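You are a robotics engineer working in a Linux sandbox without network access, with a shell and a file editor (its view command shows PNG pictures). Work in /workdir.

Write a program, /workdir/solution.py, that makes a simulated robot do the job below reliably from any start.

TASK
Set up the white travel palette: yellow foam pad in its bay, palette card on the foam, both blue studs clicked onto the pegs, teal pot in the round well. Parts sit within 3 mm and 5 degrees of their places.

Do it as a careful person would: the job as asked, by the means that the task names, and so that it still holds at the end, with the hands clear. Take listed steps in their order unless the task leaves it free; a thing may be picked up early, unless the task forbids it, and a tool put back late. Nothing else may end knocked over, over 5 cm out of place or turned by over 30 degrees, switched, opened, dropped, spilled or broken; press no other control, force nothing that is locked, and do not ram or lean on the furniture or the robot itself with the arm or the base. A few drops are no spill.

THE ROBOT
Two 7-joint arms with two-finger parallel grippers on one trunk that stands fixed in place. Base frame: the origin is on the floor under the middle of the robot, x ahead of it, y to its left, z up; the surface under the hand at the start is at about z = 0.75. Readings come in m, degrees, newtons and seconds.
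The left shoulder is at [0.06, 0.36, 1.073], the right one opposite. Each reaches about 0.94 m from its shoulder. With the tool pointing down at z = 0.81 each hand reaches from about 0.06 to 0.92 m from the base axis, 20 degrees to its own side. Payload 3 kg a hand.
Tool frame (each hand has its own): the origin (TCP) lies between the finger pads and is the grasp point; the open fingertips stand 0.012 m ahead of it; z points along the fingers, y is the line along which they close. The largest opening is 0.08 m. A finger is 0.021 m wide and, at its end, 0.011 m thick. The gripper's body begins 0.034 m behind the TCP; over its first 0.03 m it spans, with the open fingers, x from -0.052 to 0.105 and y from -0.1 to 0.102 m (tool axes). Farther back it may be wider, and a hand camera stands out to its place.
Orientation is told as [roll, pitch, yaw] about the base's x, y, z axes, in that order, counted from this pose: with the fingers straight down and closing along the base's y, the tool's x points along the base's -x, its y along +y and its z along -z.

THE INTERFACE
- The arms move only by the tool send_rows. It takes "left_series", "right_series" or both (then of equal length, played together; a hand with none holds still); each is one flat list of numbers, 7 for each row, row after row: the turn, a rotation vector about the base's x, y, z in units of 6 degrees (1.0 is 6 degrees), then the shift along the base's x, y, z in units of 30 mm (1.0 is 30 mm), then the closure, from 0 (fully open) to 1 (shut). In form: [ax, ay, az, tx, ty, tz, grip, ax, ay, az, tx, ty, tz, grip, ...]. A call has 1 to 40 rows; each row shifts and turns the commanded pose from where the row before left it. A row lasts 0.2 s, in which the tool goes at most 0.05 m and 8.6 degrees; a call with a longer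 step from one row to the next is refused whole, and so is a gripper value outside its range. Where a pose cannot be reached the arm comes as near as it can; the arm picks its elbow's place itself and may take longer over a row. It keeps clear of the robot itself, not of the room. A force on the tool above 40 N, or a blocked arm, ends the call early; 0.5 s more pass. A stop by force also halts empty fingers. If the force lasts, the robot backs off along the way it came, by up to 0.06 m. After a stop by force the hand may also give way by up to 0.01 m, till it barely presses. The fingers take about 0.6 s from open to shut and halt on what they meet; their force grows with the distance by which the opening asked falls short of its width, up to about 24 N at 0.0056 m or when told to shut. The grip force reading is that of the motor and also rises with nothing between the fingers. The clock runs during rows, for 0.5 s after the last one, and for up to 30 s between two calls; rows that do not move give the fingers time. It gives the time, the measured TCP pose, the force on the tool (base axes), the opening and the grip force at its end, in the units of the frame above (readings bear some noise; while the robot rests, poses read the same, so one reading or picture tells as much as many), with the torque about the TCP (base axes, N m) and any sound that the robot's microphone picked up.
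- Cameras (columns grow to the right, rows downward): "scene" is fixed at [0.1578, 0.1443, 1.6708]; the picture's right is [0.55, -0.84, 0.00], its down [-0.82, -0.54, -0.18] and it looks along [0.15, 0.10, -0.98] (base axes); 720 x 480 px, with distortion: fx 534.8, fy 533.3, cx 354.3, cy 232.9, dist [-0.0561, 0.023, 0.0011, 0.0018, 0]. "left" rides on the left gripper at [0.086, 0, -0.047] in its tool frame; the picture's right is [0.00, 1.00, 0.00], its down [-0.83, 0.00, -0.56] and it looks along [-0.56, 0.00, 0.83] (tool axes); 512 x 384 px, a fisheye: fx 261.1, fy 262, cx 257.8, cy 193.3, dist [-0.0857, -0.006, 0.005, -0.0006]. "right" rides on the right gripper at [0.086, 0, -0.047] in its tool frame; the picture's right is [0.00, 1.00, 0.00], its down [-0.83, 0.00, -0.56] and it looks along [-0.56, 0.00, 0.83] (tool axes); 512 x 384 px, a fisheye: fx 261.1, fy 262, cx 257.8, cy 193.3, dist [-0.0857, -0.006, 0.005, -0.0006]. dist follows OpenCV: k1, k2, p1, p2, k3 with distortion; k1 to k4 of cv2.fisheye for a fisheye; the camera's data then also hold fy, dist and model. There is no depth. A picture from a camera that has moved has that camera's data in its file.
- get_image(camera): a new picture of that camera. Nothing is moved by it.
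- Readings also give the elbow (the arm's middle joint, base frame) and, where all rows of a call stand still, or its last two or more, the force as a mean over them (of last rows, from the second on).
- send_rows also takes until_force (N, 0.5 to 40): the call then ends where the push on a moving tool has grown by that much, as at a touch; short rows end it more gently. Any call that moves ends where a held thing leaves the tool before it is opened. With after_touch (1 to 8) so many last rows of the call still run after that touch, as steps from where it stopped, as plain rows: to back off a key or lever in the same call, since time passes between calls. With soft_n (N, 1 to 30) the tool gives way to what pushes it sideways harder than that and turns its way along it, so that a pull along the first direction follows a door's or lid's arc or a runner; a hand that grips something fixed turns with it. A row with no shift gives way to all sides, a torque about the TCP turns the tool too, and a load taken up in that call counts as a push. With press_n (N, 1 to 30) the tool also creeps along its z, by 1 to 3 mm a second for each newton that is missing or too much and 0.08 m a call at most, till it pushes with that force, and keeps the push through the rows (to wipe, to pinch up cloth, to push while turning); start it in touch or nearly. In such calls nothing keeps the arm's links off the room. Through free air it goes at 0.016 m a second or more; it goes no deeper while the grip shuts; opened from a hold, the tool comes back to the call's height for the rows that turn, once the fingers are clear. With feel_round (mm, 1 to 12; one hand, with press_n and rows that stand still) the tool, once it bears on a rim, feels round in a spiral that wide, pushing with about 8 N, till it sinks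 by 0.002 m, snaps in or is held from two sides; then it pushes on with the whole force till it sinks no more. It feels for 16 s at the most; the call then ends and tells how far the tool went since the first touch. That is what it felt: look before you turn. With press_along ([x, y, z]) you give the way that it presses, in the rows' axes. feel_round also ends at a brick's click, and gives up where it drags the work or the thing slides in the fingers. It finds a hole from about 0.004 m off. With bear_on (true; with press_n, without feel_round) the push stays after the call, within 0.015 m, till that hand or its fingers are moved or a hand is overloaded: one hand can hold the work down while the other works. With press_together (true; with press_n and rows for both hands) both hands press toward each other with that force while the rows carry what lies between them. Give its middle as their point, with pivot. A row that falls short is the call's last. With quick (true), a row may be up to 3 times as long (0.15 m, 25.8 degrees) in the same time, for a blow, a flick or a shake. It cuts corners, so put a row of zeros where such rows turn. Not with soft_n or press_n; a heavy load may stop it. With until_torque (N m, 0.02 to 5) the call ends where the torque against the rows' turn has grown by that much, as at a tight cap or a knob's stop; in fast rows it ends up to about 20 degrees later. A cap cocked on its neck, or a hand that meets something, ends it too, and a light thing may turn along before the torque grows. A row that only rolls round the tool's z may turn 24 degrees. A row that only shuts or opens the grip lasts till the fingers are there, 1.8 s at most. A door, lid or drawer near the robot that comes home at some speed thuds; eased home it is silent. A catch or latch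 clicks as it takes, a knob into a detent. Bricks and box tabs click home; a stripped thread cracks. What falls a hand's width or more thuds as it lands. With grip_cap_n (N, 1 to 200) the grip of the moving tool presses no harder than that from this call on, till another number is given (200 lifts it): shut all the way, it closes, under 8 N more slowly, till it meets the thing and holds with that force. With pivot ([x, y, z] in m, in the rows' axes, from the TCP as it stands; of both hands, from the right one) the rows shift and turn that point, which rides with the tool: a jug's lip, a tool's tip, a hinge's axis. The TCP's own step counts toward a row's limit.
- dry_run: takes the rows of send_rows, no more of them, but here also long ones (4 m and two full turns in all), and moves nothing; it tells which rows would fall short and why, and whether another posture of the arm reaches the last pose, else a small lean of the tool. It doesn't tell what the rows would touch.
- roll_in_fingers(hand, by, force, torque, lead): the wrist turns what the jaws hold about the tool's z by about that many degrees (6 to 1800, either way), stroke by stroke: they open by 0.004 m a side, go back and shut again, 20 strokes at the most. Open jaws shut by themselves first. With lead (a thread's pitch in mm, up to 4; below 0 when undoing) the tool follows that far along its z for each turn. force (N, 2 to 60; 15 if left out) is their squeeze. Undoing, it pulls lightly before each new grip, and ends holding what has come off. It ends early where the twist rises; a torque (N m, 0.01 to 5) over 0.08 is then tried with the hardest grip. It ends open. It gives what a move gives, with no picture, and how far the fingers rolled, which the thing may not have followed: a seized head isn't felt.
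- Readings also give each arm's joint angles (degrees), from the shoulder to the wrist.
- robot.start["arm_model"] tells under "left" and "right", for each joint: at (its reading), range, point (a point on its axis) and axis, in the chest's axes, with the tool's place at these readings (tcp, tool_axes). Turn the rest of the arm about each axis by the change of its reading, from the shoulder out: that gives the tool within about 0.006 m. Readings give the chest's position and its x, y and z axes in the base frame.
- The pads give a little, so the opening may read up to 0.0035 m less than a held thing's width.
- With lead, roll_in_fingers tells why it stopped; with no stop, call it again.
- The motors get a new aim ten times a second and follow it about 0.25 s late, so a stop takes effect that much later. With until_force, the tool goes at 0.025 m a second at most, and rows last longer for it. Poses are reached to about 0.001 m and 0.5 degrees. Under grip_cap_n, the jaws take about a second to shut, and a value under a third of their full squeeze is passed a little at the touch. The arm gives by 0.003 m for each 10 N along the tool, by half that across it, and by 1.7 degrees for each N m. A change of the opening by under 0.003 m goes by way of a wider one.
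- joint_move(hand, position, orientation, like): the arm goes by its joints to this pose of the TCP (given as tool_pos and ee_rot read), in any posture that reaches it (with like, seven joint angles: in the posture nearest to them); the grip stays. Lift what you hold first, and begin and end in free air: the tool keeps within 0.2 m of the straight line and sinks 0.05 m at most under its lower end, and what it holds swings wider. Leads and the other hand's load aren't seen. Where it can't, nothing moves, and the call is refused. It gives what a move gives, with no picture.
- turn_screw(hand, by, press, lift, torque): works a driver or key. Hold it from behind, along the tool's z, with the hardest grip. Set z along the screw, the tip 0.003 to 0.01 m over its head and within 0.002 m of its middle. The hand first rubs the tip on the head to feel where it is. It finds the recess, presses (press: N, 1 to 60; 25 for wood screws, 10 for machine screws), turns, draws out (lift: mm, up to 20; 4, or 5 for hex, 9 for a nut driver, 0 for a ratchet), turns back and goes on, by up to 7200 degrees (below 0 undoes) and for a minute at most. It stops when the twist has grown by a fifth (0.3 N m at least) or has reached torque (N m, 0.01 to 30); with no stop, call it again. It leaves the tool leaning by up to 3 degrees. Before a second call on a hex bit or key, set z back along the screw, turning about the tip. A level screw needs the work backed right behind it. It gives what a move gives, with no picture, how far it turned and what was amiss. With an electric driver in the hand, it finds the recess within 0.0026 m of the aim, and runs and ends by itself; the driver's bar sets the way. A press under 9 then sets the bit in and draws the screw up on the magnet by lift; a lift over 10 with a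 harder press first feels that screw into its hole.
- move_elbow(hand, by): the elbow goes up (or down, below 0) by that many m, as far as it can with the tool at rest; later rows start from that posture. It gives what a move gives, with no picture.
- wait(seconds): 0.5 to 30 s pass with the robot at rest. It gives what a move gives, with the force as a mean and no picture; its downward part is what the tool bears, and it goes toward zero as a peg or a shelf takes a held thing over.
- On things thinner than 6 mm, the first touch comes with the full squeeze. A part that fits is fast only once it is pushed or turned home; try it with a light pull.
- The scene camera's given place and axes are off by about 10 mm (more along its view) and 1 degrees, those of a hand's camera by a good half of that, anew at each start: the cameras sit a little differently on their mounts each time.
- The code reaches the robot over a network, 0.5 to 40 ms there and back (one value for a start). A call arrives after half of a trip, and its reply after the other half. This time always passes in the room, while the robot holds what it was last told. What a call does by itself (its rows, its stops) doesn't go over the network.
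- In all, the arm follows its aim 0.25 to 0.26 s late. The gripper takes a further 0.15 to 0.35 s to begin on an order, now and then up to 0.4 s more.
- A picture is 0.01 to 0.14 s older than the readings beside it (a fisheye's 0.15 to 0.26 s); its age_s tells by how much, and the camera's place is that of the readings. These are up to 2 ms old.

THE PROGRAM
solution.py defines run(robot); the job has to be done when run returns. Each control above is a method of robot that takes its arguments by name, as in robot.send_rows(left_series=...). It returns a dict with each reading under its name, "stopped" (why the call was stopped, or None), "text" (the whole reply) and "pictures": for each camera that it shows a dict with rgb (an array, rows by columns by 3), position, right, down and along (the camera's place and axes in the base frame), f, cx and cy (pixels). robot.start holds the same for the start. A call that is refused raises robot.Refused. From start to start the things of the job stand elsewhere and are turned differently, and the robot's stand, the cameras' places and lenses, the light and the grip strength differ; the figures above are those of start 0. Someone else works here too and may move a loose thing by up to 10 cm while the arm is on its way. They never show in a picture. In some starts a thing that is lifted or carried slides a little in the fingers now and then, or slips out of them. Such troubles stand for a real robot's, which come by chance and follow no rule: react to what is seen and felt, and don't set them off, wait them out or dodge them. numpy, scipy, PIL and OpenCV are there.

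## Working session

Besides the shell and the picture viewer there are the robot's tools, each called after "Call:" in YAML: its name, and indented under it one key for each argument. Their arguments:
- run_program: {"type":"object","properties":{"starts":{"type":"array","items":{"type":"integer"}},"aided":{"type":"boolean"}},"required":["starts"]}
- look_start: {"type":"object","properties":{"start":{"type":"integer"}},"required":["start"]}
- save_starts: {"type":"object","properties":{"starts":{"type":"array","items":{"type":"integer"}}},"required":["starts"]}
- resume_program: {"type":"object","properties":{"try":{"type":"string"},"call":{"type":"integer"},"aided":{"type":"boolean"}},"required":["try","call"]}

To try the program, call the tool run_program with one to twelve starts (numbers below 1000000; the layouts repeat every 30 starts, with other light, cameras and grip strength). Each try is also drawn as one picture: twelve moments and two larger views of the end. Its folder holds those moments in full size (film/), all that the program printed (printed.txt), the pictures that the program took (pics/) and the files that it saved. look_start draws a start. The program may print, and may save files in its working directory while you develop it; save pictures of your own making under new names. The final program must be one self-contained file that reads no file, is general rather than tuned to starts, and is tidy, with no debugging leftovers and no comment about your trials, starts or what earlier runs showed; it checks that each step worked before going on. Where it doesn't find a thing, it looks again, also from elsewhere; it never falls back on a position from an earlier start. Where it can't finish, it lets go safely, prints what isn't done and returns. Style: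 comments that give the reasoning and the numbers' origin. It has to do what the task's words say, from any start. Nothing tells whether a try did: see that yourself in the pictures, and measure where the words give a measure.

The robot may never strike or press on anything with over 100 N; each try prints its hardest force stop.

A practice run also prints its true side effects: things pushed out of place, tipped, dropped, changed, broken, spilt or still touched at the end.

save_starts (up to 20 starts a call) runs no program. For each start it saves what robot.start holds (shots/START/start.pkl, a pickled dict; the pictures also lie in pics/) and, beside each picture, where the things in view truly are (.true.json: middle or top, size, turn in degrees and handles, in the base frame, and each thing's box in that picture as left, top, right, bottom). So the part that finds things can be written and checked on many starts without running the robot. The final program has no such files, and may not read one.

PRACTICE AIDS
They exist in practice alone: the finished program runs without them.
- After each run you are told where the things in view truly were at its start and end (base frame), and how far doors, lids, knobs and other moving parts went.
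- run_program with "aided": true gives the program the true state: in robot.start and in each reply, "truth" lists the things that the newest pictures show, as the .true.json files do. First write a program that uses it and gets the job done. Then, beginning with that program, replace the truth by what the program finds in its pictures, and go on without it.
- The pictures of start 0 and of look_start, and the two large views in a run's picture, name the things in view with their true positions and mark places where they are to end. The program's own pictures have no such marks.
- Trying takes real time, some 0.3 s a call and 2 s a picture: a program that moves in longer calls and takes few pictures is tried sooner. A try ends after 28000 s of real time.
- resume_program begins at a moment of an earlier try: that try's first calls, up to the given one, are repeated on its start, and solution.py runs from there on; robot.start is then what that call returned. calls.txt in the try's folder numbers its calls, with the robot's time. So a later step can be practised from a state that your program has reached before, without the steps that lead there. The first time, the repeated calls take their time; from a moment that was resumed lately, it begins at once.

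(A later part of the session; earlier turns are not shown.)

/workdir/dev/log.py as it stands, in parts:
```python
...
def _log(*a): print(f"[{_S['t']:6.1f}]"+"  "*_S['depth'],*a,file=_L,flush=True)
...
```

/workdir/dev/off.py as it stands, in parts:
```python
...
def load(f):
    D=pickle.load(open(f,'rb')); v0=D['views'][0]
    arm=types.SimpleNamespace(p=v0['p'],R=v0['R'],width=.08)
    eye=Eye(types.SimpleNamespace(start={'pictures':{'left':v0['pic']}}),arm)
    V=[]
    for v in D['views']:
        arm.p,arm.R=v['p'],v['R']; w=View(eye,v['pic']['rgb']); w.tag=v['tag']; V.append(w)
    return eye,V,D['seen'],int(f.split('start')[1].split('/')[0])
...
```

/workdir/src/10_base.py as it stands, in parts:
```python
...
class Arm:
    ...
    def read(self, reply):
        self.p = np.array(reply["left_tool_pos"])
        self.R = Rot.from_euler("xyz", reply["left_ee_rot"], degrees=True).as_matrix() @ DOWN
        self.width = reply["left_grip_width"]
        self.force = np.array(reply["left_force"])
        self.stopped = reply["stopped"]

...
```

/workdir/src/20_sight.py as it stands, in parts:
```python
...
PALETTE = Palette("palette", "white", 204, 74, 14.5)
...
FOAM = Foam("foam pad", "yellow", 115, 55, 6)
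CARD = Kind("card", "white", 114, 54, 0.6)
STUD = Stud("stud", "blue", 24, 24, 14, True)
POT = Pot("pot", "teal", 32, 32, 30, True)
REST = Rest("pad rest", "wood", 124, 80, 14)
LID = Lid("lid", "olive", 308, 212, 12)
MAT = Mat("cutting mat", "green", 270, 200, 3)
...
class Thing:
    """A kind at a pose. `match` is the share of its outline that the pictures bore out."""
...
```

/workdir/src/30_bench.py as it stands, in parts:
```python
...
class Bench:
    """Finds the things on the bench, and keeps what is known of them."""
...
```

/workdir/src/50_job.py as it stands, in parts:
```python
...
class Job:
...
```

```bash
cd /workdir && cat src/40_grip.py src/50_job.py dev/log.py
```

```text
# ---------------------------------------------------------------- choosing a grip

def hand_points(opening, width):
    """The gripper's underside in the tool frame, with the fingers anywhere between the two gaps."""
    across = np.linspace(-FINGER / 2, FINGER / 2, 5)
    profile = [(y, TIP) for y in np.linspace(width / 2 + 1.5 * MM, opening / 2 + 11 * MM, 6)]
    profile += [(opening / 2 + y * MM, z * MM) for y, z in ((15, 2), (20, -8), (26, -20))]
    fingers = [(x, side * y, z) for x in across for side in (-1, 1) for y, z in profile]
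    extras = [(x * MM, y * MM, z * MM) for x, z in ((-52, -40), (80, -58), (99, -46), (118, -70)) for y in (-20, 0, 20)]
    return np.vstack([fingers, lattice(0.06, 0.204, 0.02) - 0.034 * UP, extras])


# The bite is how far the fingertips reach below a part's top: (wanted, least) in mm. The foam
# and the stud stand out past the tips, to enter the bay and to go home on the peg first; the
# pot is held above the 8.5 mm that sink into the well.
BITE = {FOAM: (4.5, 2.5), CARD: (2.0, 0.45), STUD: (11.5, 6), POT: (16, 9)}
PAD = 17.5 * MM                         # the pads' length


def choose_grip(bench, thing, failed):
    """The best way to pinch the thing across its width: (tool pose, opening), or None.

    Square grips at the middle come first. Where the fingers have no room for that or the arm
    no reach, the grip may move along a sheet, pitch about the closing line, or roll."""
    kind = thing.kind
    wanted, least = np.array(BITE[kind]) * MM
    options = []
    for yaw in range(0, 360, 15 if kind.is_round else 180):
        frame = thing.R @ turn(UP, yaw)
        level_roll = -np.degrees(np.arctan2(frame[2, 1], frame[2, 2]))
        level_pitch = np.degrees(np.arcsin(frame[2, 0]))
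        places = [0] if kind.is_round else np.arange(-44, 45, 4) * MM
        for roll in [0] if kind.is_round else {level_roll, *range(-15, 16, 3)}:
            rolled = frame @ turn([1, 0, 0], roll)
            spread = kind.width * abs(np.sin(np.radians(roll)))     # between the two edges, along the pads
            middles = np.array([thing.at(UP * kind.height) + s * frame[:, 0] for s in places])
            for pitch in {level_pitch, *range(-35, 36, 5)}:
                R = rolled @ turn([0, 1, 0], pitch) @ DOWN
                if slope(R[:, 2]) > 37:
                    continue
                corner = FINGER / 2 * abs(np.sin(np.radians(pitch)))
                bite = wanted + (0 if kind.is_round else corner)
                ps = middles - rolled[:, 2] * (spread / 2 + bite - TIP * np.cos(np.radians(pitch)) - corner)
                for gap in (6 * MM, 3 * MM):
                    opening = kind.width + 2 * gap
                    hand = ps[:, None] + hand_points(opening, kind.width * np.cos(np.radians(roll))) @ R.T
                    lifts = np.maximum(-bench.clearance(hand, but=thing), 0) / rolled[2, 2]
                    for s, p, lift in zip(places, ps, lifts):
                        on_pads = bite - lift + spread - (0 if kind is CARD else 2 * MM) < PAD - 1.5 * MM + corner
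                        if bite - lift >= least and on_pads:
                            cost = (abs(s) / 0.03 + abs(roll) / 5 + abs(pitch) / 8 + 3 * lift / bite
                                    + 0.5 * (gap < 4 * MM) + slope(R[:, 2]) / 40)
                            options.append((cost, Thing(None, p + lift * rolled[:, 2], R), opening))
    best, best_cost = None, np.inf
    for cost, tool, opening in sorted(options, key=lambda option: option[0]):
        if cost >= best_cost:
            break
        if reachable(tool.p, tool.R) and reachable(tool.at(-0.025 * UP), tool.R, near=0.2):
            cost += awkwardness(tool)
            cost += sum(3 * ramp(np.linalg.norm(tool.p - f.p) / 0.012 + np.linalg.norm(tool.R - f.R) / 0.3, 1.5, 0) for f in failed)
            if cost < best_cost:
                best, best_cost = (tool, opening), cost
    return best


def awkwardness(tool):
    """A cost for poses near the ends of the elbow's and the last joint's ranges."""
    twist = yaw_and_lean(tool.p, tool.R)[0] - bearing(tool.p - SHOULDER)
    reach = stretch(tool.p, tool.R)
    return abs(twist + 45) / 400 + ramp(reach, 0.69, 0.706) + ramp(reach, 0.24, 0.215)


# ---------------------------------------------------------------- the job

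class Dropped(Exception):
    """The part is no longer between the fingers."""


SQUEEZE = {FOAM: 12, CARD: 10, STUD: 200, POT: 18}      # N; the stud must stand the push onto its peg
IN_HAND = {FOAM: (8, 1, 3, 4, 6, 1), CARD: (8, 1, 3, 4, 6, 1), STUD: (3, 0.3, 1.5, 0, 3, 0), POT: (3, 0.3, 1.5, 0, 3, 0)}


class Job:
    def __init__(self, robot):
        self.arm = Arm(robot)
        self.eye = Eye(robot, self.arm)
        self.bench = Bench(self.arm, self.eye)
        self.held = None                # the part in the fingers, in the tool frame
        self.failed = []                # tool poses of grips that came to nothing

    @property
    def tool(self):
        return Thing(None, self.arm.p, self.arm.R)

    def missing(self):
        return [name for name in SEATS if name not in self.bench.seated]

    def work(self):
        """Always do the first step that the palette shows to be open, so whatever goes wrong
        on the way is met by looking again."""
        self.bench.calibrate()
        for _ in range(24):
            if not self.missing():
                return
            try:
                self.advance(self.missing()[0])
            except Dropped:
                self.let_go()
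                self.bench.inspect()
                self.bench.survey(self.bench.overview())
        raise Stuck("too many tries")

    def advance(self, name):
        kind = SEATS[name][0]
        thing = self.locate(kind)
        grip = choose_grip(self.bench, thing, self.failed)
        if grip is None:
            raise Stuck(f"no way to grip the {kind.name}")
        if not self.pick(thing, *grip):
            return
        spot = None if self.ready_to_seat() else self.bench.free_spot(kind, self.bench.palette.p)
        if spot:
            self.set_down(spot)
        else:
            self.seat(name)
            self.bench.inspect()

    def locate(self, kind):
        """A close look at a loose part of that kind; where there is none, a new survey."""
        for ahead in (0.1, 0.2, 0.0, None):
            for thing in sorted((t for t in self.bench.things if t.kind is kind), key=lambda t: radius(t.p)):
                found = self.bench.close_up(thing)
                if found:
                    return found
            if ahead is not None:
                self.bench.survey(self.bench.overview(ahead))
        raise Stuck(f"the {kind.name} is not to be found")

    def pick(self, thing, grip, opening):
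        """Pinch the thing and lift it; False if that did not work."""
        arm, kind = self.arm, thing.kind
        arm.travel(grip.at(-0.025 * UP), grip.R)
        arm.jaws(opening)
        # It may have been moved while the arm was on its way.
        again = fit(thing, [self.eye.look()], (4, 4, 0, 0, 0, 0 if kind.is_round else 3), (10, 6, 3, 3))
        if again.match < 0.4 or np.linalg.norm(again.p - thing.p) > 3 * MM:
            self.let_go()
            return False
        self.failed.append(grip)
        near = grip.at(-0.012 * UP)
        arm.touch(near - arm.p)
        if arm.stopped or not arm.settle(near, grip.R):
            self.let_go()
            return False
        # A thin bite needs the tips to bear on what lies beneath, so the way goes on a little.
        bears = kind is CARD and self.bench.clearance(grip.at(hand_points(opening, kind.width)), but=thing) < 0.3 * MM
        if arm.touch(grip.at(2 * MM * bears * UP) - arm.p) and bears:
            arm.move(arm.aim_p - 0.6 * MM * UP)
        if grip.local(arm.p)[2] < -max(BITE[kind][0] - BITE[kind][1], 2) * MM:
            self.let_go()
            return False
        arm.jaws(0, grip_cap_n=SQUEEZE[kind])
        self.held = thing.inside(self.tool)
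        self.held.p[1] -= self.held.middle[1]       # the fingers centre it
        if kind.is_round:
            self.held.R = self.held.R @ turn(UP, -bearing(self.held.R.T @ [0, 1, 0]) + 90)
        self.bench.things.remove(thing)
        self.check_hold()
        arm.move(arm.aim_p + 0.018 * UP, step=0.008)
        self.measure(self.look())
        self.failed.pop()
        return True

    def check_hold(self):
        """The opening reads up to 3.5 mm under a held thing's width, less still if it is held aslant."""
        width = self.held.kind.width * abs(self.held.R[1, 1])
        if not width - 5 * MM < self.arm.width < self.held.kind.width + 3 * MM:
            raise Dropped

    def look(self):
        self.check_hold()
        return self.eye.look()

    def measure(self, view, reaches=(20, 12, 6, 3, 3)):
        """See how the part sits in the fingers; it may have shifted or slid."""
        found = fit(self.held.carried_by(view.tool), [view], IN_HAND[self.held.kind], reaches)
        if found.match > 0.5:
            self.held = found.inside(view.tool)

    def tool_for(self, goal):
        """The tool pose that puts the held part at the goal."""
        R = goal.R @ self.held.R.T
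        return Thing(None, goal.p - R @ self.held.p, R)

    def underside(self):
        """Points under the held part and the hand, in the tool frame."""
        kind = self.held.kind
        part = lattice(kind.length, kind.width, 5 * MM)
        return np.vstack([self.held.at(part[kind.covers(part[:, 0], part[:, 1], MM)]), hand_points(kind.width, kind.width)])

    def ready_to_seat(self):
        """The fingers stay on the rim, so a sheet falls the rest of the way; that lands true
        only if it is held square and close to the tips."""
        if self.held.kind.is_round:
            return True
        below = -self.held.local(hand_points(self.held.kind.width, self.held.kind.width))[:, 2].min()
        return below < 3 * MM and abs(self.held.R[1, 2]) < np.sin(np.radians(4))

    def best_way(self, goal):
        """Of the turns that leave the goal the same, the one that suits the arm and has room."""
        def cost(turned):
            tool = self.tool_for(turned)
            hand = tool.at(hand_points(goal.kind.width + 8 * MM, goal.kind.width))
            room = self.bench.clearance(hand) if goal.kind.is_round else 1
            swing = abs(yaw_and_lean(tool.p, tool.R)[0] - yaw_and_lean(self.arm.p, self.arm.R)[0])
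            return 10 * (not reachable(tool.p, tool.R, 0.2)) + awkwardness(tool) + 5 * ramp(room, MM, -MM) + swing / 600

        return min((Thing(goal.kind, goal.p, goal.R @ turn(UP, yaw)) for yaw in range(0, 360, 15 if goal.kind.is_round else 180)), key=cost)

    def carry(self, tool):
        """Take the part over to above that tool pose, as low as the things on the way allow,
        so that it does not fall far if it slips out."""
        load = self.underside()
        way = [(self.arm.p, self.arm.R)] + self.arm.path(tool.p, tool.R, 0.015)
        height = 9 * MM - np.min(self.bench.clearance(np.array([p * FLAT + load @ R.T for p, R in way]), margin=6 * MM))
        height = max(height, tool.p[2] + 0.012)
        self.arm.travel(tool.p * FLAT + height * UP, tool.R, height, step=0.03)
        self.check_hold()

    def set_down(self, spot):
        """Lay the part on the bench, to take it up again with a square grip."""
        # The closing line stays level, so that neither finger meets the bench early.
        roll = np.degrees(np.arcsin(self.held.R[1, 2] * self.held.R[1, 1]))
        goal = self.best_way(Thing(spot.kind, spot.p, spot.R))
        tool = self.tool_for(goal)
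        tool.R = turn(goal.R[:, 0], -np.degrees(np.arcsin(tool.R[2, 1] * (tool.R[:, 1] @ goal.R[:, 1])))) @ tool.R
        self.carry(tool)
        self.arm.touch(-(self.bench.clearance(self.tool.at(self.underside())) + 4 * MM) * UP)
        self.check_hold()
        self.bench.things.append(goal)
        self.let_go()

    def seat(self, name):
        """Put the held part in its place in the palette."""
        arm, bench = self.arm, self.bench
        kind, place = SEATS[name]
        seat = self.best_way(Thing(kind, place).carried_by(bench.palette)).inside(bench.palette)
        self.carry(self.tool_for(seat.carried_by(bench.palette)))
        for offset in ((0, 0), (1, 0), (-1, 0), (0, 1), (0, -1), (2, 0), (-2, 0)):
            view = self.look()
            self.measure(view, (6, 3, 3) if kind is CARD else (20, 12, 6, 3, 3))
            palette = fit(bench.palette, [view], ON_BENCH, (12, 6, 3, 3), [self.held.carried_by(view.tool)])
            if palette.match > 0.6 and np.linalg.norm(palette.at(place) - bench.palette.at(place)) > 1.2 * MM:
                bench.palette = palette
            tool = self.tool_for(seat.carried_by(bench.palette))
            tool.p += 1.2 * MM * (offset[0] * seat.R[:, 0] + offset[1] * seat.R[:, 1]) @ bench.palette.R.T
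            if self.lower(tool):
                break
            arm.move(tool.p + 0.016 * UP, step=0.01)
        bench.things.append(self.held.carried_by(self.tool))
        self.let_go()

    def lower(self, tool):
        """Line up just above the seat and go down by touch; True if the part went in."""
        arm, kind = self.arm, self.held.kind
        free = max(-self.bench.clearance(tool.at(self.underside()), margin=0), 0)
        above = tool.p + (free + 3 * MM) * UP
        arm.touch(above - arm.p)
        self.check_hold()
        arm.settle(above, tool.R, within=0.3 * MM)
        self.check_hold()
        arm.sounds.clear()
        arm.touch((tool.p[2] - 4 * MM - arm.p[2]) * UP, force=10 if kind is STUD else 3, step=1.5 * MM)
        self.check_hold()
        if kind is STUD:
            return "snap" in " ".join(arm.sounds)
        return kind is not POT or arm.p[2] < tool.p[2] + 3 * MM

    def let_go(self):
        """Open a little, so as not to sweep anything aside, draw back, and open fully."""
        arm = self.arm
        if self.held:
            arm.jaws(self.held.kind.width + 8 * MM)
            self.held = None
        arm.move(arm.aim_p - 0.03 * arm.aim_R[:, 2], step=0.012)
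        arm.closure = 0.0
        arm.move(arm.aim_p * FLAT + max(arm.aim_p[2], CRUISE) * UP)


def run(robot):
    park_right_arm(robot)
    job = Job(robot)
    try:
        job.work()
    except (Stuck, robot.Refused) as trouble:
        job.let_go()
        print(f"Not done: {', '.join(job.missing())} ({trouble}).")


# ======== dev logging ========
import pickle as _pk, time as _tm, traceback as _tb
np.set_printoptions(suppress=True,linewidth=200,precision=2)
_L=open('log.txt','w'); _S=dict(views=[],truth=[],t=0,depth=0,tag='')
def _log(*a): print(f"[{_S['t']:6.1f}]"+"  "*_S['depth'],*a,file=_L,flush=True)
_NM={'palette':'travel palette','foam pad':'yellow foam pad','card':'palette card','stud':'blue press stud','pot':'teal water pot','pad rest':'pad rest','lid':'palette lid','cutting mat':'work mat'}
def _d(t):
    if t is None or isinstance(t,(bool,np.bool_,str)): return str(t)
    if isinstance(t,(tuple,list)): return '('+', '.join(_d(a) for a in t)+')'
    if not isinstance(t,Thing): return str(np.round(t,4))
    if t.kind is None: return f"tool{(t.p*1000).round(1)} yaw {yaw_and_lean(t.p,t.R)[0]:.0f} lean {slope(t.R[:,2]):.1f} st {stretch(t.p,t.R):.3f}"
    s=f"{t.kind.name}{(t.p*1000).round(1)} y{bearing(t.R[:,0]):.1f} p{np.degrees(np.arcsin(t.R[2,0])):.1f} r{np.degrees(np.arcsin(t.R[2,1])):.1f} m{t.match:.2f}"
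    c=[a for a in _S['truth'] if a['name']==_NM.get(t.kind.name)]
    if c:
        a=min(c,key=lambda a:np.linalg.norm(t.middle-a['centre'])); s+=f" ERR{((t.middle-a['centre'])*1000).round(1)} {0 if t.kind.is_round else wrap(bearing(t.R[:,0])-a['yaw'],90):.1f}"
    return s
def _wrap(cls,name,after=None,quiet=False):
    f=getattr(cls,name) if cls else globals()[name]
    def g(*a,**k):
        if not quiet: _log(name,*[_d(x) for x in a if not isinstance(x,(Job,Bench,Arm,list,View))])
        _S['depth']+=1; old=_S['tag']; _S['tag']=name
        try: r=f(*a,**k)
        except Exception as e:
            _log('!!',type(e).__name__,e); raise
        finally: _S['depth']-=1; _S['tag']=old
        if after: after(r,*a)
        elif r is not None: _log(name,'->',_d(r))
        return r
    if cls: setattr(cls,name,g)
    else: globals()[name]=g
_read=Arm.read
def _rd(self,reply):
    _read(self,reply); _S['t']=reply.get('time_s',0)
    if reply['stopped'] or reply.get('heard'): _log('*',str(reply['stopped'])[:70],reply.get('heard',''),(self.p*1000).round(1),self.force,'w',round(self.width*1000,1))
Arm.read=_rd
def _look(self):
    r=self.robot.get_image(camera='left'); v=View(self,r['pictures']['left']['rgb']); _S['truth']=r.get('truth',[])
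    _S['views'].append(dict(tag=_S['tag'],pic=r['pictures']['left'],p=self.arm.p,R=self.arm.R,width=self.arm.width,truth=_S['truth'],mount=(self.mount.p,self.mount.R),cast=self.cast))
    if _S['tag']!='views': _log('picture',len(_S['views'])-1)
    return v
Eye.look=_look
_fit=fit
def fit(*a,**k):
    r=_fit(*a,**k)
    if _S['tag'] in ('inspect','pick','seat','measure','calibrate','orient_palette','drag'): _log('fit',_d(r))
    return r
_wrap(Bench,'views',lambda r,*a:_log('pictures',len(_S['views'])-len(r),'..',len(_S['views'])-1),True)
_wrap(Bench,'calibrate',lambda r,b:_log('level',round(b.level*1000,2),'mount',b.eye.mount.p*1000,'cast',b.eye.cast))
_wrap(Bench,'survey',lambda r,b,*a:[_log('  ',_d(t)) for t in b.things])
_wrap(Bench,'inspect',lambda r,b:_log('seated',{k[:14]:((v.p-SEATS[k][1])*1000).round(1).tolist() for k,v in b.seated.items()}))
for n in ('find_palette','close_up','free_spot','orient_palette'): _wrap(Bench,n)
_wrap(Job,'measure',lambda r,j,*a:_log('held',(j.held.p*1000).round(1),Rot.from_matrix(j.held.R@(DOWN if j.held.R[0,0]<0 else np.diag([1.,-1,-1]))).as_rotvec(degrees=True),'w',round(j.arm.width*1000,1)),True)
_wrap(Arm,'settle',lambda r,a,p,R,*x:_log('settle',r,((a.p-p)*1000).round(2),Rot.from_matrix(a.R@R.T).as_rotvec(degrees=True)),True)
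_wrap(Arm,'jaws',lambda r,a,w,*x:_log('jaws',round(w*1000,1),'->',round(a.width*1000,1),'at',(a.p*1000).round(1),a.force),True)
for n in [n for n in vars(Job) if not n.startswith('_') and n not in ('tool','missing','check_hold','look','measure','tool_for','underside','best_way','work')]: _wrap(Job,n)
_wrap(None,'choose_grip')
_run=run
def run(robot):
    t0=_tm.time()
    try: (globals().get('experiment') or _run)(robot)
    except BaseException:
        _tb.print_exc(file=_L); _L.flush(); print(_tb.format_exc()[-600:])
    finally:
        _pk.dump(dict(views=_S['views']),open('data.pkl','wb')); print('pictures',len(_S['views']),'robot s',_S['t'],'real s',round(_tm.time()-t0))
```

```bash
cd /workdir && dev/build.sh dev/log.py && python -c "import solution" ; rm -f log.txt; ls runs; cat dev/build.sh
```

```text
002_start1
004_start4
005_start4
006_start4
007_start20
008_start20
009_start18
010_start0
010_start1
010_start29
011_start32
011_start33
011_start36
011_start37
011_start39
011_start42
011_start43
011_start45
011_start52
011_start54
011_start56
011_start57
#!/bin/bash
cd /workdir; cat src/*.py "$@" > solution.py; python3 -m py_compile solution.py
```

Call:
run_program:
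  starts: [20,36]
  aided: true

```text
start 20: the program ran to its end; ended at 44 s after 23 calls; force stops 0; side effects: none; picture: runs/012_start20/film.png
truly, at the start (base frame, m): travel palette middle [0.59, 0.219, 0.761], turned -81.0 degrees; yellow foam pad middle [0.72, 0.288, 0.753], turned 2.0 degrees; palette card middle [0.61, 0.455, 0.764], turned 107.0 degrees; teal water pot middle [0.58, 0.033, 0.765], turned -133.0 degrees; blue press stud middle [0.706, 0.141, 0.757], turned -91.0 degrees; blue press stud middle [0.744, 0.363, 0.757], turned -66.0 degrees; round battlement middle [0.44, 0.628, 0.749], turned 0.0 degrees; blue capped turret middle [0.364, 0.69, 0.761], turned 0.0 degrees; short castle wall middle [0.442, 0.728, 0.761], turned 94.0 degrees; pad rest middle [0.636, 0.414, 0.757], turned -98.0 degrees; gate pier middle [0.368, 0.76, 0.767], turned 7.0 degrees; model barrel middle [0.828, -0.012, 0.77], turned -90.0 degrees; castle base middle [0.19, 0.695, 0.752], turned 0.0 degrees; model crate middle [0.85, -0.085, 0.767], turned -78.0 degrees
truly, at the end (base frame, m): travel palette middle [0.59, 0.219, 0.761], turned -81.0 degrees; yellow foam pad middle [0.72, 0.288, 0.753], turned 2.0 degrees; palette card middle [0.61, 0.455, 0.764], turned 107.0 degrees; teal water pot middle [0.58, 0.033, 0.765], turned -133.0 degrees; blue press stud middle [0.706, 0.141, 0.757], turned -91.0 degrees; blue press stud middle [0.744, 0.363, 0.757], turned -66.0 degrees; model barrel middle [0.828, -0.012, 0.77], turned -90.0 degrees; model altar middle [0.865, 0.09, 0.766], turned -118.0 degrees; model crate middle [0.85, -0.085, 0.767], turned -78.0 degrees; work mat middle [0.895, 0.01, 0.751], turned -90.0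 degrees; model wall middle [0.925, 0.012, 0.77], turned -66.0 degrees; model tower middle [0.955, 0.105, 0.788], turned -90.0 degrees; model pillar middle [0.96, -0.075, 0.779], turned -65.0 degrees; bottle cap middle [0.845, -0.265, 0.808], turned -82.0 degrees; light flesh paint bottle middle [0.845, -0.265, 0.784], turned -82.0 degrees; palette lid middle [0.9, 0.365, 0.756], turned -89.0 degrees
truly, parts that move: top desk drawer unit drawer slides from 0 (shut) to 315 (open) mm: 0 at the start, 0 to 0 on the way, 0 at the end; second desk drawer unit drawer slides from 0 (shut) to 315 (open) mm: 0 at the start, 0 to 0 on the way, 0 at the end
    return _wrapfunc(a, 'round', decimals=decimals, out=out)
    return _wrapit(obj, method, *args, **kwds)
    result = getattr(arr, method)(*args, **kwds)
TypeError: unsupported operand type(s) for *: 'Stud' and 'float'

pictures 11 robot s 43.9 real s 53

start 36: the program ran to its end; ended at 43 s after 23 calls; force stops 0; side effects: none; picture: runs/012_start36/film.png
truly, at the start (base frame, m): travel palette middle [0.629, 0.164, 0.761], turned -88.0 degrees; yellow foam pad middle [0.768, 0.196, 0.754], turned 152.0 degrees; palette card middle [0.758, 0.207, 0.75], turned -72.0 degrees; teal water pot middle [0.759, 0.035, 0.765], turned 127.0 degrees; blue press stud middle [0.588, 0.387, 0.757], turned -173.0 degrees; blue press stud middle [0.626, 0.317, 0.757], turned 100.0 degrees; round battlement middle [0.49, 0.628, 0.749], turned 0.0 degrees; pad rest middle [0.7, 0.392, 0.757], turned -90.0 degrees; blue capped turret middle [0.414, 0.69, 0.761], turned 0.0 degrees; short castle wall middle [0.492, 0.728, 0.761], turned 94.0 degrees; gate pier middle [0.418, 0.76, 0.767], turned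 7.0 degrees; model barrel middle [0.878, -0.012, 0.77], turned -90.0 degrees; castle base middle [0.24, 0.695, 0.752], turned 0.0 degrees
truly, at the end (base frame, m): travel palette middle [0.629, 0.164, 0.761], turned -88.0 degrees; yellow foam pad middle [0.768, 0.196, 0.754], turned 152.0 degrees; palette card middle [0.758, 0.207, 0.75], turned -72.0 degrees; teal water pot middle [0.759, 0.035, 0.765], turned 127.0 degrees; blue press stud middle [0.588, 0.387, 0.757], turned -173.0 degrees; blue press stud middle [0.626, 0.317, 0.757], turned 100.0 degrees; model barrel middle [0.878, -0.012, 0.77], turned -90.0 degrees; model crate middle [0.9, -0.085, 0.767], turned -78.0 degrees; model altar middle [0.915, 0.09, 0.766], turned -118.0 degrees; work mat middle [0.945, 0.01, 0.751], turned -90.0 degrees; model wall middle [0.975, 0.012, 0.77], turned -66.0 degrees; model tower middle [1.005, 0.105, 0.788], turned -90.0 degrees; model pillar middle [1.01, -0.075, 0.779], turned -65.0 degrees; bottle cap middle [0.895, -0.265, 0.808], turned -82.0 degrees; light flesh paint bottle middle [0.895, -0.265, 0.784], turned -82.0 degrees
truly, parts that move: top desk drawer unit drawer slides from 0 (shut) to 315 (open) mm: 0 at the start, 0 to 0 on the way, 0 at the end; second desk drawer unit drawer slides from 0 (shut) to 315 (open) mm: 0 at the start, 0 to 0 on the way, 0 at the end
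    return _wrapfunc(a, 'round', decimals=decimals, out=out)
    return _wrapit(obj, method, *args, **kwds)
    result = getattr(arr, method)(*args, **kwds)
TypeError: unsupported operand type(s) for *: 'Stud' and 'float'

pictures 11 robot s 43.3 real s 52
```

```bash
cd /workdir && python - <<'E'
s=open('dev/log.py').read()
s=s.replace("    if not isinstance(t,Thing): return str(np.round(t,4))","    if isinstance(t,Kind): return t.name\n    if not isinstance(t,Thing):\n        try: return str(np.round(t,4))\n        except Exception: return '?'")
s=s.replace("_run=run\n",'''# checkpoints for resume_program
import os as _os, json as _js
_adv=Job.advance
def _enc(t): return None if t is None else (t.kind.name if t.kind else None,t.p,t.R,t.match)
_K={k.name:k for k in (PALETTE,FOAM,CARD,STUD,POT,REST,LID,MAT)}
def _dec(e): return None if e is None else Thing(_K.get(e[0]),e[1],e[2],e[3])
def _advance(self,name):
    b=self.bench; n=_S['calls']
    _log('=== checkpoint call',n)
    _pk.dump(dict(eye={k:v for k,v in vars(self.eye).items() if k in('focal','centre','lens','cast')},mount=_enc(self.eye.mount),level=b.level,palette=_enc(b.palette),things=[_enc(t) for t in b.things],seated={k:_enc(v) for k,v in b.seated.items()},bare=b.bare,aim=(self.arm.aim_p,self.arm.aim_R),calls=n,pics=_S['start_pics']),open(f'ck{n}.pkl','wb'))
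    return _adv(self,name)
Job.advance=_advance
_S['calls']=0
class _Count:
    def __init__(s,r): s.__dict__['r']=r
    def __getattr__(s,k):
        v=getattr(s.r,k)
        if k in('start','Refused'): return v
        def f(*a,**kw):
            _S['calls']+=1; return v(*a,**kw)
        return f
def _resume(robot):
    c=_pk.load(open(open('/workdir/dev/resume.txt').read().strip(),'rb'))
    _S['calls']=c['calls']; _S['start_pics']=c['pics']
    robot.start['pictures']=c['pics']
    def cal(b):
        vars(b.eye).update(c['eye']); b.eye.mount=_dec(c['mount']); b.level=c['level']; b.palette=_dec(c['palette']); b.things=[_dec(t) for t in c['things']]
        b.seated={k:_dec(v) for k,v in c['seated'].items()}; b.bare=c['bare']
        if np.linalg.norm(c['aim'][0]-b.arm.p)<.004: b.arm.aim_p,b.arm.aim_R=c['aim']
    Bench.calibrate=cal; globals()['park_right_arm']=lambda r:None
_run=run
''')
s=s.replace("    t0=_tm.time()\n","    t0=_tm.time(); robot=_Count(robot)\n    if robot.start['time_s']>1: _resume(robot)\n    else: _S['start_pics']={'left':{k:v for k,v in robot.start['pictures']['left'].items() if k!='rgb'}}\n")
s=s.replace("print(_tb.format_exc()[-600:])","print(_tb.format_exc()[-300:])")
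open('dev/log.py','w').write(s)
E
dev/build.sh dev/log.py; cat runs/012_start20/log.txt | head -40; cat runs/012_start20/calls.txt | cut -c1-150 | head -30
```

```text
[   0.0] calibrate
[   0.0]   find_palette
[   6.1]     pictures 0 .. 0
[   6.1]   find_palette -> palette[598.4 209.  750. ] y99.6 p0.0 r0.0 m0.00 ERR[  8.4 -10.   -3.8] 0.6
[  23.4]   pictures 1 .. 4
[  23.4]   fit palette[589.8 218.4 750. ] y99.5 p0.0 r0.0 m0.99 ERR[-0.2 -0.6 -3.8] 0.5
[  43.9]   pictures 5 .. 10
[  43.9]   fit palette[589.7 218.4 750. ] y99.0 p0.0 r0.0 m1.00 ERR[-0.3 -0.6 -3.8] 0.0
[  43.9]   orient_palette
[  43.9]     fit well[577.5 295.9 764.5] y0.0 p0.0 r0.0 m0.03
[  43.9]     fit well[602.1 140.5 764.5] y0.0 p0.0 r0.0 m0.59
[  43.9]   survey
[  43.9]      foam pad[719.4 288.6 749.9] y2.4 p-0.0 r-1.2 m1.00 ERR[-0.6  0.6 -0.1] 0.4
[  43.9]      card[609.4 454.9 764.3] y106.8 p0.1 r1.0 m1.00 ERR[-0.6 -0.1  0.6] -0.2
[  43.9]      stud[743.9 362.9 750.3] y0.0 p0.0 r0.0 m0.93 ERR[-0.1 -0.1  0.3] 0.0
[  43.9]      stud[705.7 140.8 750. ] y0.0 p0.0 r0.0 m0.91 ERR[-0.3 -0.2 -0. ] 0.0
[  43.9]      pot[579.7  32.8 748.8] y0.0 p0.0 r0.0 m0.75 ERR[-0.3 -0.2 -1.2] 0.0
[  43.9]      pad rest[635.5 414.1 750. ] y171.7 p0.0 r0.0 m0.77
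[  43.9]      lid[860.8 415.4 750. ] y1.4 p0.0 r0.0 m0.26 ERR[-39.2  50.4   0. ] 0.4
[  43.9]      cutting mat[890.  15. 750.] y-88.1 p0.0 r0.0 m0.00 ERR[-5.   5.   0.5] 1.9
[  43.9]   !! TypeError unsupported operand type(s) for *: 'Stud' and 'float'
Traceback (most recent call last):
  File "solution.py", line 1192, in run
    try: (globals().get('experiment') or _run)(robot)
         ~~~~~~~~~~~~~~~~~~~~~~~~~~~~~~~~~~~~~^^^^^^^
  File "solution.py", line 1127, in run
    job.work()
    ~~~~~~~~^^
  File "solution.py", line 934, in work
    self.bench.calibrate()
    ~~~~~~~~~~~~~~~~~~~~^^
  File "solution.py", line 1154, in g
    try: r=f(*a,**k)
           ~^^^^^^^^
  File "solution.py", line 687, in calibrate
    spot = self.free_spot(STUD, self.palette.p)
  File "solution.py", line 1152, in g
    if not quiet: _log(name,*[_d(x) for x in a if not isinstance(x,(Job,Bench,Arm,list,View))])
                              ~~^^^
  File "solution.py", line 1142, in _d
1 3.0 s send_rows
2 6.1 s send_rows
3 6.1 s get_image
4 11.2 s send_rows
5 11.2 s get_image
6 15.1 s send_rows
7 15.2 s get_image
8 19.1 s send_rows
9 19.1 s get_image
10 23.4 s send_rows
11 23.4 s get_image
12 26.9 s send_rows
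13 26.9 s get_image
14 29.4 s send_rows
15 29.4 s get_image
16 32.0 s send_rows
17 32.0 s get_image
18 39.1 s send_rows
19 39.1 s get_image
20 41.4 s send_rows
21 41.4 s get_image
22 43.9 s send_rows
23 44.0 s get_image
```

Call:
run_program:
  starts: [20,36]
  aided: true

```text
start 20: the program ran to its end; ended at 329 s after 169 calls; force stops 0; side effects: none; picture: runs/013_start20/film.png
truly, at the start (base frame, m): travel palette middle [0.59, 0.219, 0.761], turned -81.0 degrees; yellow foam pad middle [0.72, 0.288, 0.753], turned 2.0 degrees; palette card middle [0.61, 0.455, 0.764], turned 107.0 degrees; teal water pot middle [0.58, 0.033, 0.765], turned -133.0 degrees; blue press stud middle [0.706, 0.141, 0.757], turned -91.0 degrees; blue press stud middle [0.744, 0.363, 0.757], turned -66.0 degrees; round battlement middle [0.44, 0.628, 0.749], turned 0.0 degrees; blue capped turret middle [0.364, 0.69, 0.761], turned 0.0 degrees; short castle wall middle [0.442, 0.728, 0.761], turned 94.0 degrees; pad rest middle [0.636, 0.414, 0.757], turned -98.0 degrees; gate pier middle [0.368, 0.76, 0.767], turned 7.0 degrees; model barrel middle [0.828, -0.012, 0.77], turned -90.0 degrees; castle base middle [0.19, 0.695, 0.752], turned 0.0 degrees; model crate middle [0.85, -0.085, 0.767], turned -78.0 degrees
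truly, at the end (base frame, m): travel palette middle [0.59, 0.219, 0.761], turned -81.0 degrees; yellow foam pad middle [0.586, 0.241, 0.761], turned -81.0 degrees; palette card middle [0.586, 0.24, 0.764], turned -81.0 degrees; teal water pot middle [0.58, 0.033, 0.765], turned -133.0 degrees; blue press stud middle [0.706, 0.141, 0.757], turned -91.0 degrees; blue press stud middle [0.744, 0.363, 0.757], turned -66.0 degrees; model barrel middle [0.828, -0.012, 0.77], turned -90.0 degrees; model altar middle [0.865, 0.09, 0.766], turned -118.0 degrees; model crate middle [0.85, -0.085, 0.767], turned -78.0 degrees; work mat middle [0.895, 0.01, 0.751], turned -90.0 degrees; model wall middle [0.925, 0.012, 0.77], turned -66.0 degrees; model tower middle [0.955, 0.105, 0.788], turned -90.0 degrees
truly, parts that move: top desk drawer unit drawer slides from 0 (shut) to 315 (open) mm: 0 at the start, 0 to 0 on the way, 0 at the end; second desk drawer unit drawer slides from 0 (shut) to 315 (open) mm: 0 at the start, 0 to 0 on the way, 0 at the end
Not done: card on the foam, stud on the outer peg, stud on the inner peg, pot in the well (the card is not to be found).
pictures 54 robot s 328.9 real s 346

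start 36: the program ran to its end; ended at 429 s after 230 calls; force stops 1, the hardest at 40 N; side effects: none; picture: runs/013_start36/film.png
truly, at the start (base frame, m): travel palette middle [0.629, 0.164, 0.761], turned -88.0 degrees; yellow foam pad middle [0.768, 0.196, 0.754], turned 152.0 degrees; palette card middle [0.758, 0.207, 0.75], turned -72.0 degrees; teal water pot middle [0.759, 0.035, 0.765], turned 127.0 degrees; blue press stud middle [0.588, 0.387, 0.757], turned -173.0 degrees; blue press stud middle [0.626, 0.317, 0.757], turned 100.0 degrees; round battlement middle [0.49, 0.628, 0.749], turned 0.0 degrees; pad rest middle [0.7, 0.392, 0.757], turned -90.0 degrees; blue capped turret middle [0.414, 0.69, 0.761], turned 0.0 degrees; short castle wall middle [0.492, 0.728, 0.761], turned 94.0 degrees; gate pier middle [0.418, 0.76, 0.767], turned 7.0 degrees; model barrel middle [0.878, -0.012, 0.77], turned -90.0 degrees; castle base middle [0.24, 0.695, 0.752], turned 0.0 degrees
truly, at the end (base frame, m): travel palette middle [0.629, 0.164, 0.761], turned -88.0 degrees; yellow foam pad middle [0.628, 0.186, 0.761], turned 93.0 degrees; palette card middle [0.629, 0.186, 0.764], turned -88.0 degrees; teal water pot middle [0.759, 0.035, 0.765], turned 127.0 degrees; blue press stud middle [0.588, 0.387, 0.757], turned -173.0 degrees; blue press stud middle [0.626, 0.317, 0.757], turned 100.0 degrees; model barrel middle [0.878, -0.012, 0.77], turned -90.0 degrees; model crate middle [0.9, -0.085, 0.767], turned -78.0 degrees; model altar middle [0.915, 0.09, 0.766], turned -118.0 degrees; work mat middle [0.945, 0.01, 0.751], turned -90.0 degrees; model wall middle [0.975, 0.012, 0.77], turned -66.0 degrees; bottle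 cap middle [0.895, -0.265, 0.808], turned -82.0 degrees; light flesh paint bottle middle [0.895, -0.265, 0.784], turned -82.0 degrees; model tower middle [1.005, 0.105, 0.788], turned -90.0 degrees
truly, parts that move: top desk drawer unit drawer slides from 0 (shut) to 315 (open) mm: 0 at the start, 0 to 0 on the way, 0 at the end; second desk drawer unit drawer slides from 0 (shut) to 315 (open) mm: 0 at the start, 0 to 0 on the way, 0 at the end
Not done: card on the foam, stud on the outer peg, stud on the inner peg, pot in the well (the card is not to be found).
pictures 72 robot s 429.1 real s 457
```

```bash
cd /workdir && sed -n '21,200p' runs/013_start20/log.txt | cut -c1-190
```

```text
[  44.1]   free_spot stud [0.59 0.22 0.75]
[  44.1]   free_spot -> stud[660. 220. 750.] y30.0 p0.0 r0.0 m0.00 ERR[-46.  79.   0.] 0.0
[  55.4]   jaws 24.0 -> 23.9 at [ 709.3   49.7 1003.7] [-0.4  0.   0.6]
[  61.8]   * stopped in row 12 (left hand): the force on the tool changed by as muc  [659.6 219.7 762. ] [-0.1  0.8  0.2] w 23.9
[  61.8]   fit palette[589.8 218.5 750. ] y-81.0 p0.0 r0.0 m1.00 ERR[-0.2 -0.5 -3.8] 0.0
[  64.6]   jaws 80.0 -> 79.7 at [658.9 218.4 800.8] [-1.   0.3 -0.5]
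[  64.6] level 750.0 mount [ 96.1    2.15 -58.01] cast [-0.11  0.16]
[  64.6] === checkpoint call 28
[  64.6] advance foam pad in its bay
[  64.6]   locate foam pad
[  64.6]     close_up foam pad[719.6 288.4 749.5] y2.5 p0.1 r-0.2 m1.00 ERR[-0.4  0.4 -0.5] 0.5
[  77.0]       pictures 11 .. 13
[  77.0]     close_up -> foam pad[719.6 288.3 750. ] y2.5 p0.0 r0.0 m1.00 ERR[-0.4  0.3  0. ] 0.5
[  77.0]   locate -> foam pad[719.6 288.3 750. ] y2.5 p0.0 r0.0 m1.00 ERR[-0.4  0.3  0. ] 0.5
[  77.0]   choose_grip foam pad[719.6 288.3 750. ] y2.5 p0.0 r0.0 m1.00 ERR[-0.4  0.3  0. ] 0.5
[  77.0]   choose_grip -> (tool[719.6 288.3 763.5] yaw 2 lean 0.0 st 0.584, 0.067)
[  77.0]   pick foam pad[719.6 288.3 750. ] y2.5 p0.0 r0.0 m1.00 ERR[-0.4  0.3  0. ] 0.5 tool[719.6 288.3 763.5] yaw 2 lean 0.0 st 0.584 0.067
[  89.4]     jaws 67.0 -> 67.0 at [720.7 287.7 786.9] [ 0.5 -0.7 -0.4]
[  89.4]     picture 14
[  89.4]     fit foam pad[720.3 288.6 750. ] y2.4 p0.0 r0.0 m1.00 ERR[0.3 0.6 0. ] 0.4
[  94.0]     settle True [-0.28  0.08 -0.3 ] [ 0.    0.   -0.17]
[  97.8]     jaws 0 -> 54.4 at [719.2 288.4 762.6] [ 0.1 -0.6  0. ]
[  99.1]     picture 15
[  99.1]       fit foam pad[720.7 289.4 768.4] y2.3 p0.3 r-0.4 m0.82 ERR[0.6 0.4 0.4] 0.3
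[  99.1]     held [-0.7  0.2 12.7] [ 0.38 -0.27 -0.02] w 54.4
[  99.1]   pick -> True
[  99.1]   ready_to_seat
[  99.1]   ready_to_seat -> True
[  99.1]   seat foam pad in its bay
[  99.1]     carry tool[586.  241.1 770.7] yaw -81 lean 0.5 st 0.460
[ 103.3]     picture 16
[ 103.3]       fit foam pad[586.8 238.6 782.3] y-81.4 p-0.1 r-1.1 m0.87 ERR[ 0.9 -0.4  0.3] -0.4
[ 103.3]     held [-1.1  0.2 12.7] [ 1.62 -0.27  0.18] w 54.4
[ 103.3]     fit palette[589.6 218.6 750. ] y-81.6 p0.0 r0.0 m0.45 ERR[-0.4 -0.4 -3.8] -0.6
[ 103.3]     lower tool[585.5 241.4 770.7] yaw -81 lean 1.6 st 0.455
[ 111.3]       settle True [ 0.25 -0.19  0.22] [-0.19  0.09 -0.28]
[ 112.7]       * stopped in row 4 (left hand): the force on the tool changed by as much  [585.5 240.9 777.3] [0.5 0.6 0. ] w 54.4
[ 112.7]     lower -> True
[ 112.7]     let_go
[ 113.8]       jaws 63.0 -> 63.4 at [585.4 240.9 777.3] [-0.9  0.7  1. ]
[ 116.5]   inspect
[ 130.9]     pictures 17 .. 19
[ 130.9]     fit palette[589.8 218.5 750. ] y-81.0 p0.0 r0.0 m1.00 ERR[-0.2 -0.5 -3.8] 0.0
[ 130.9]     fit pot[601.5 142.1 753.3] y-81.0 p0.0 r0.0 m0.05 ERR[ 21.5 109.1   3.3] 0.0
[ 130.9]     fit stud[596.5 176.9 765. ] y-81.0 p0.0 r0.0 m0.00 ERR[-109.5   35.9   15. ] 0.0
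[ 130.9]     fit stud[576.2 304.3 765. ] y-81.0 p0.0 r0.0 m0.00 ERR[-167.8  -58.7   15. ] 0.0
[ 130.9]     fit foam pad[585.5 241.3 758.9] y-80.3 p0.5 r-0.9 m0.73 ERR[-0.5  0.4  0.9] 0.7
[ 130.9]   seated {'foam pad in it': [-0.9, -0.7, 0.9]}
[ 130.9] === checkpoint call 67
[ 130.9] advance card on the foam
[ 130.9]   locate card
[ 130.9]     close_up card[609.5 455.1 764.3] y106.8 p-0.2 r0.4 m1.00 ERR[-0.5  0.1  0.6] -0.2
[ 144.2]       pictures 20 .. 22
[ 144.2]     close_up -> card[609.5 455.  763.9] y106.8 p-0.2 r0.1 m1.00 ERR[-0.5 -0.   0.2] -0.2
[ 144.2]   locate -> card[609.5 455.  763.9] y106.8 p-0.2 r0.1 m1.00 ERR[-0.5 -0.   0.2] -0.2
[ 144.2]   choose_grip card[609.5 455.  763.9] y106.8 p-0.2 r0.1 m1.00 ERR[-0.5 -0.   0.2] -0.2
[ 144.2]   choose_grip -> (tool[601.4 481.8 774.4] yaw -73 lean 0.2 st 0.475, 0.066)
[ 144.2]   pick card[609.5 455.  763.9] y106.8 p-0.2 r0.1 m1.00 ERR[-0.5 -0.   0.2] -0.2 tool[601.4 481.8 774.4] yaw -73 lean 0.2 st 0.475 0.066
[ 155.1]     jaws 66.0 -> 67.9 at [602.9 479.5 797.3] [-0.3  0.9  0.5]
[ 155.1]     picture 23
[ 155.1]     fit card[609.7 454.6 763.9] y106.7 p-0.2 r0.1 m0.96 ERR[-0.3 -0.4  0.2] -0.3
[ 166.6]     settle True [ 0.37  0.82 -0.99] [-0.44 -0.    0.21]
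[ 168.3]     let_go
[ 170.7]   pick -> False
[ 170.7] === checkpoint call 88
[ 170.7] advance card on the foam
[ 170.7]   locate card
[ 170.7]     close_up card[609.5 455.  763.9] y106.8 p-0.2 r0.1 m1.00 ERR[-0.5 -0.   0.2] -0.2
[ 185.5]       pictures 24 .. 26
[ 185.5]     close_up -> card[609.5 455.2 764.2] y106.7 p-0.1 r0.2 m1.00 ERR[-0.5  0.2  0.5] -0.3
[ 185.5]   locate -> card[609.5 455.2 764.2] y106.7 p-0.1 r0.2 m1.00 ERR[-0.5  0.2  0.5] -0.3
[ 185.5]   choose_grip card[609.5 455.2 764.2] y106.7 p-0.1 r0.2 m1.00 ERR[-0.5  0.2  0.5] -0.3
[ 185.5]   choose_grip -> (tool[602.6 478.2 774.8] yaw 107 lean 0.2 st 0.476, 0.066)
[ 185.5]   pick card[609.5 455.2 764.2] y106.7 p-0.1 r0.2 m1.00 ERR[-0.5  0.2  0.5] -0.3 tool[602.6 478.2 774.8] yaw 107 lean 0.2 st 0.476 0.066
[ 194.5]     jaws 66.0 -> 67.6 at [602.5 478.6 799.9] [-0.1  0.5 -0.4]
[ 194.5]     picture 27
[ 194.5]     fit card[609.3 455.2 764.2] y106.8 p-0.1 r0.2 m0.99 ERR[-0.7  0.2  0.5] -0.2
[ 197.8]     settle True [-0.19  0.2  -0.2 ] [-0.    0.01 -0.09]
[ 201.5]     jaws 0 -> 53.2 at [603.2 478.7 774.5] [ 0.1  1.1 -0.5]
[ 202.8]     picture 28
[ 202.8]       fit card[610.4 455.2 783.8] y107.1 p-0.0 r-0.1 m0.99 ERR[ 0.4 -0.8  1.1] 0.1
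[ 202.8]     held [25.3  0.2  9.4] [ 0.28  0.01 -0.03] w 53.2
[ 202.8]   pick -> True
[ 202.8]   ready_to_seat
[ 202.8]   ready_to_seat -> True
[ 202.8]   seat card on the foam
[ 202.8]     carry tool[590.1 215.5 773.5] yaw -81 lean 0.3 st 0.469
[ 210.8]     picture 29
[ 210.8]       fit card[587.2 240.2 781.8] y-80.9 p2.4 r-0.5 m0.45 ERR[0.2 0.2 2.1] 0.1
[ 210.8]     held [25.3  0.2  9.4] [ 0.28  0.01 -0.03] w 53.2
[ 210.8]     fit palette[589.9 218.7 750. ] y-81.1 p0.0 r0.0 m0.54 ERR[-0.1 -0.3 -3.8] -0.1
[ 210.8]     lower tool[590.1 215.5 773.5] yaw -81 lean 0.3 st 0.469
[ 218.2]       settle True [-0.36 -0.6  -1.28] [ 0.01 -0.02 -0.3 ]
[ 219.5]       * stopped in row 4 (left hand): the force on the tool changed by as much  [589.5 214.9 776.6] [0.  0.3 0.6] w 53.2
[ 219.5]     lower -> True
[ 219.5]     let_go
[ 220.8]       jaws 62.0 -> 62.2 at [589.5 214.9 776.6] [ 0.1 -0.5  0.8]
[ 223.1]   inspect
[ 237.4]     pictures 30 .. 32
[ 237.4]     fit palette[589.6 218.6 750. ] y-81.0 p0.0 r0.0 m1.00 ERR[-0.4 -0.4 -3.8] -0.0
[ 237.4]     fit pot[600.6 141.2 752.6] y-81.0 p0.0 r0.0 m0.06 ERR[ 20.6 108.2   2.6] 0.0
[ 237.4]     fit stud[596.2 176.9 765. ] y-81.0 p0.0 r0.0 m0.00 ERR[-109.8   35.9   15. ] 0.0
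[ 237.4]     fit stud[576.  304.3 765. ] y-81.0 p0.0 r0.0 m0.00 ERR[-168.   -58.7   15. ] 0.0
[ 237.4]     fit card[585.6 240.  764. ] y-80.7 p0.0 r0.0 m0.51 ERR[-0.4  0.   0.3] 0.3
[ 237.4]   seated {'foam pad in it': [-0.9, -0.7, 0.9]}
[ 237.4] === checkpoint call 125
[ 237.4] advance card on the foam
[ 237.4]   locate card
[ 237.4]     close_up card[585.9 240.  767.2] y-81.3 p-0.0 r0.0 m0.99 ERR[-0.1 -0.   3.5] -0.3
[ 249.2]       pictures 33 .. 35
[ 269.5]     pictures 36 .. 41
[ 269.5]     survey
[ 269.5]        stud[743.8 363.  750.4] y0.0 p0.0 r0.0 m0.95 ERR[-0.2 -0.   0.4] 0.0
[ 269.5]        stud[705.9 141.2 750.1] y0.0 p0.0 r0.0 m0.93 ERR[-0.1  0.2  0.1] 0.0
[ 269.5]        pot[580.4  33.2 749.2] y0.0 p0.0 r0.0 m0.71 ERR[ 0.4  0.2 -0.8] 0.0
[ 269.5]        pad rest[636.2 413.7 750. ] y171.5 p0.0 r0.0 m0.89
[ 269.5]        lid[899.2 363.7 750. ] y90.9 p0.0 r0.0 m0.62 ERR[-0.8 -1.3  0. ] -0.1
[ 269.5]        cutting mat[885.  15. 750.] y-91.1 p0.0 r0.0 m0.00 ERR[-10.    5.    0.5] -1.1
[ 294.7]     pictures 42 .. 47
[ 294.7]     survey
[ 294.7]        stud[744.1 362.7 749.5] y0.0 p0.0 r0.0 m0.91 ERR[ 0.1 -0.3 -0.5] 0.0
[ 294.7]        stud[705.7 140.5 749.7] y0.0 p0.0 r0.0 m0.90 ERR[-0.3 -0.5 -0.3] 0.0
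[ 294.7]        pad rest[636.8 413.6 750. ] y171.4 p0.0 r0.0 m0.79
[ 294.7]        lid[900.7 364.1 750. ] y91.0 p0.0 r0.0 m0.61 ERR[ 0.7 -0.9  0. ] 0.0
[ 294.7]        cutting mat[890.  15. 750.] y-91.1 p0.0 r0.0 m0.00 ERR[-5.   5.   0.5] -1.1
[ 320.8]     pictures 48 .. 53
[ 320.8]     survey
[ 320.8]        stud[744.  362.9 750. ] y0.0 p0.0 r0.0 m0.97 ERR[-0.  -0.1  0. ] 0.0
[ 320.8]        stud[705.6 140.8 750.1] y0.0 p0.0 r0.0 m0.93 ERR[-0.4 -0.2  0.1] 0.0
[ 320.8]        pot[579.6  33.1 749.8] y0.0 p0.0 r0.0 m0.70 ERR[-0.4  0.1 -0.2] 0.0
[ 320.8]        pad rest[636.2 413.9 750. ] y171.4 p0.0 r0.0 m0.89 ERR[ 0.2 -0.1  0. ] 0.4
[ 320.8]        lid[896.2 363.2 750. ] y90.7 p0.0 r0.0 m0.68
[ 320.8]        cutting mat[885.  20. 750.] y-91.1 p0.0 r0.0 m0.00 ERR[-10.   10.    0.5] -1.1
[ 320.8]     !! Stuck the card is not to be found
[ 320.8]   !! Stuck the card is not to be found
[ 320.8] let_go
```

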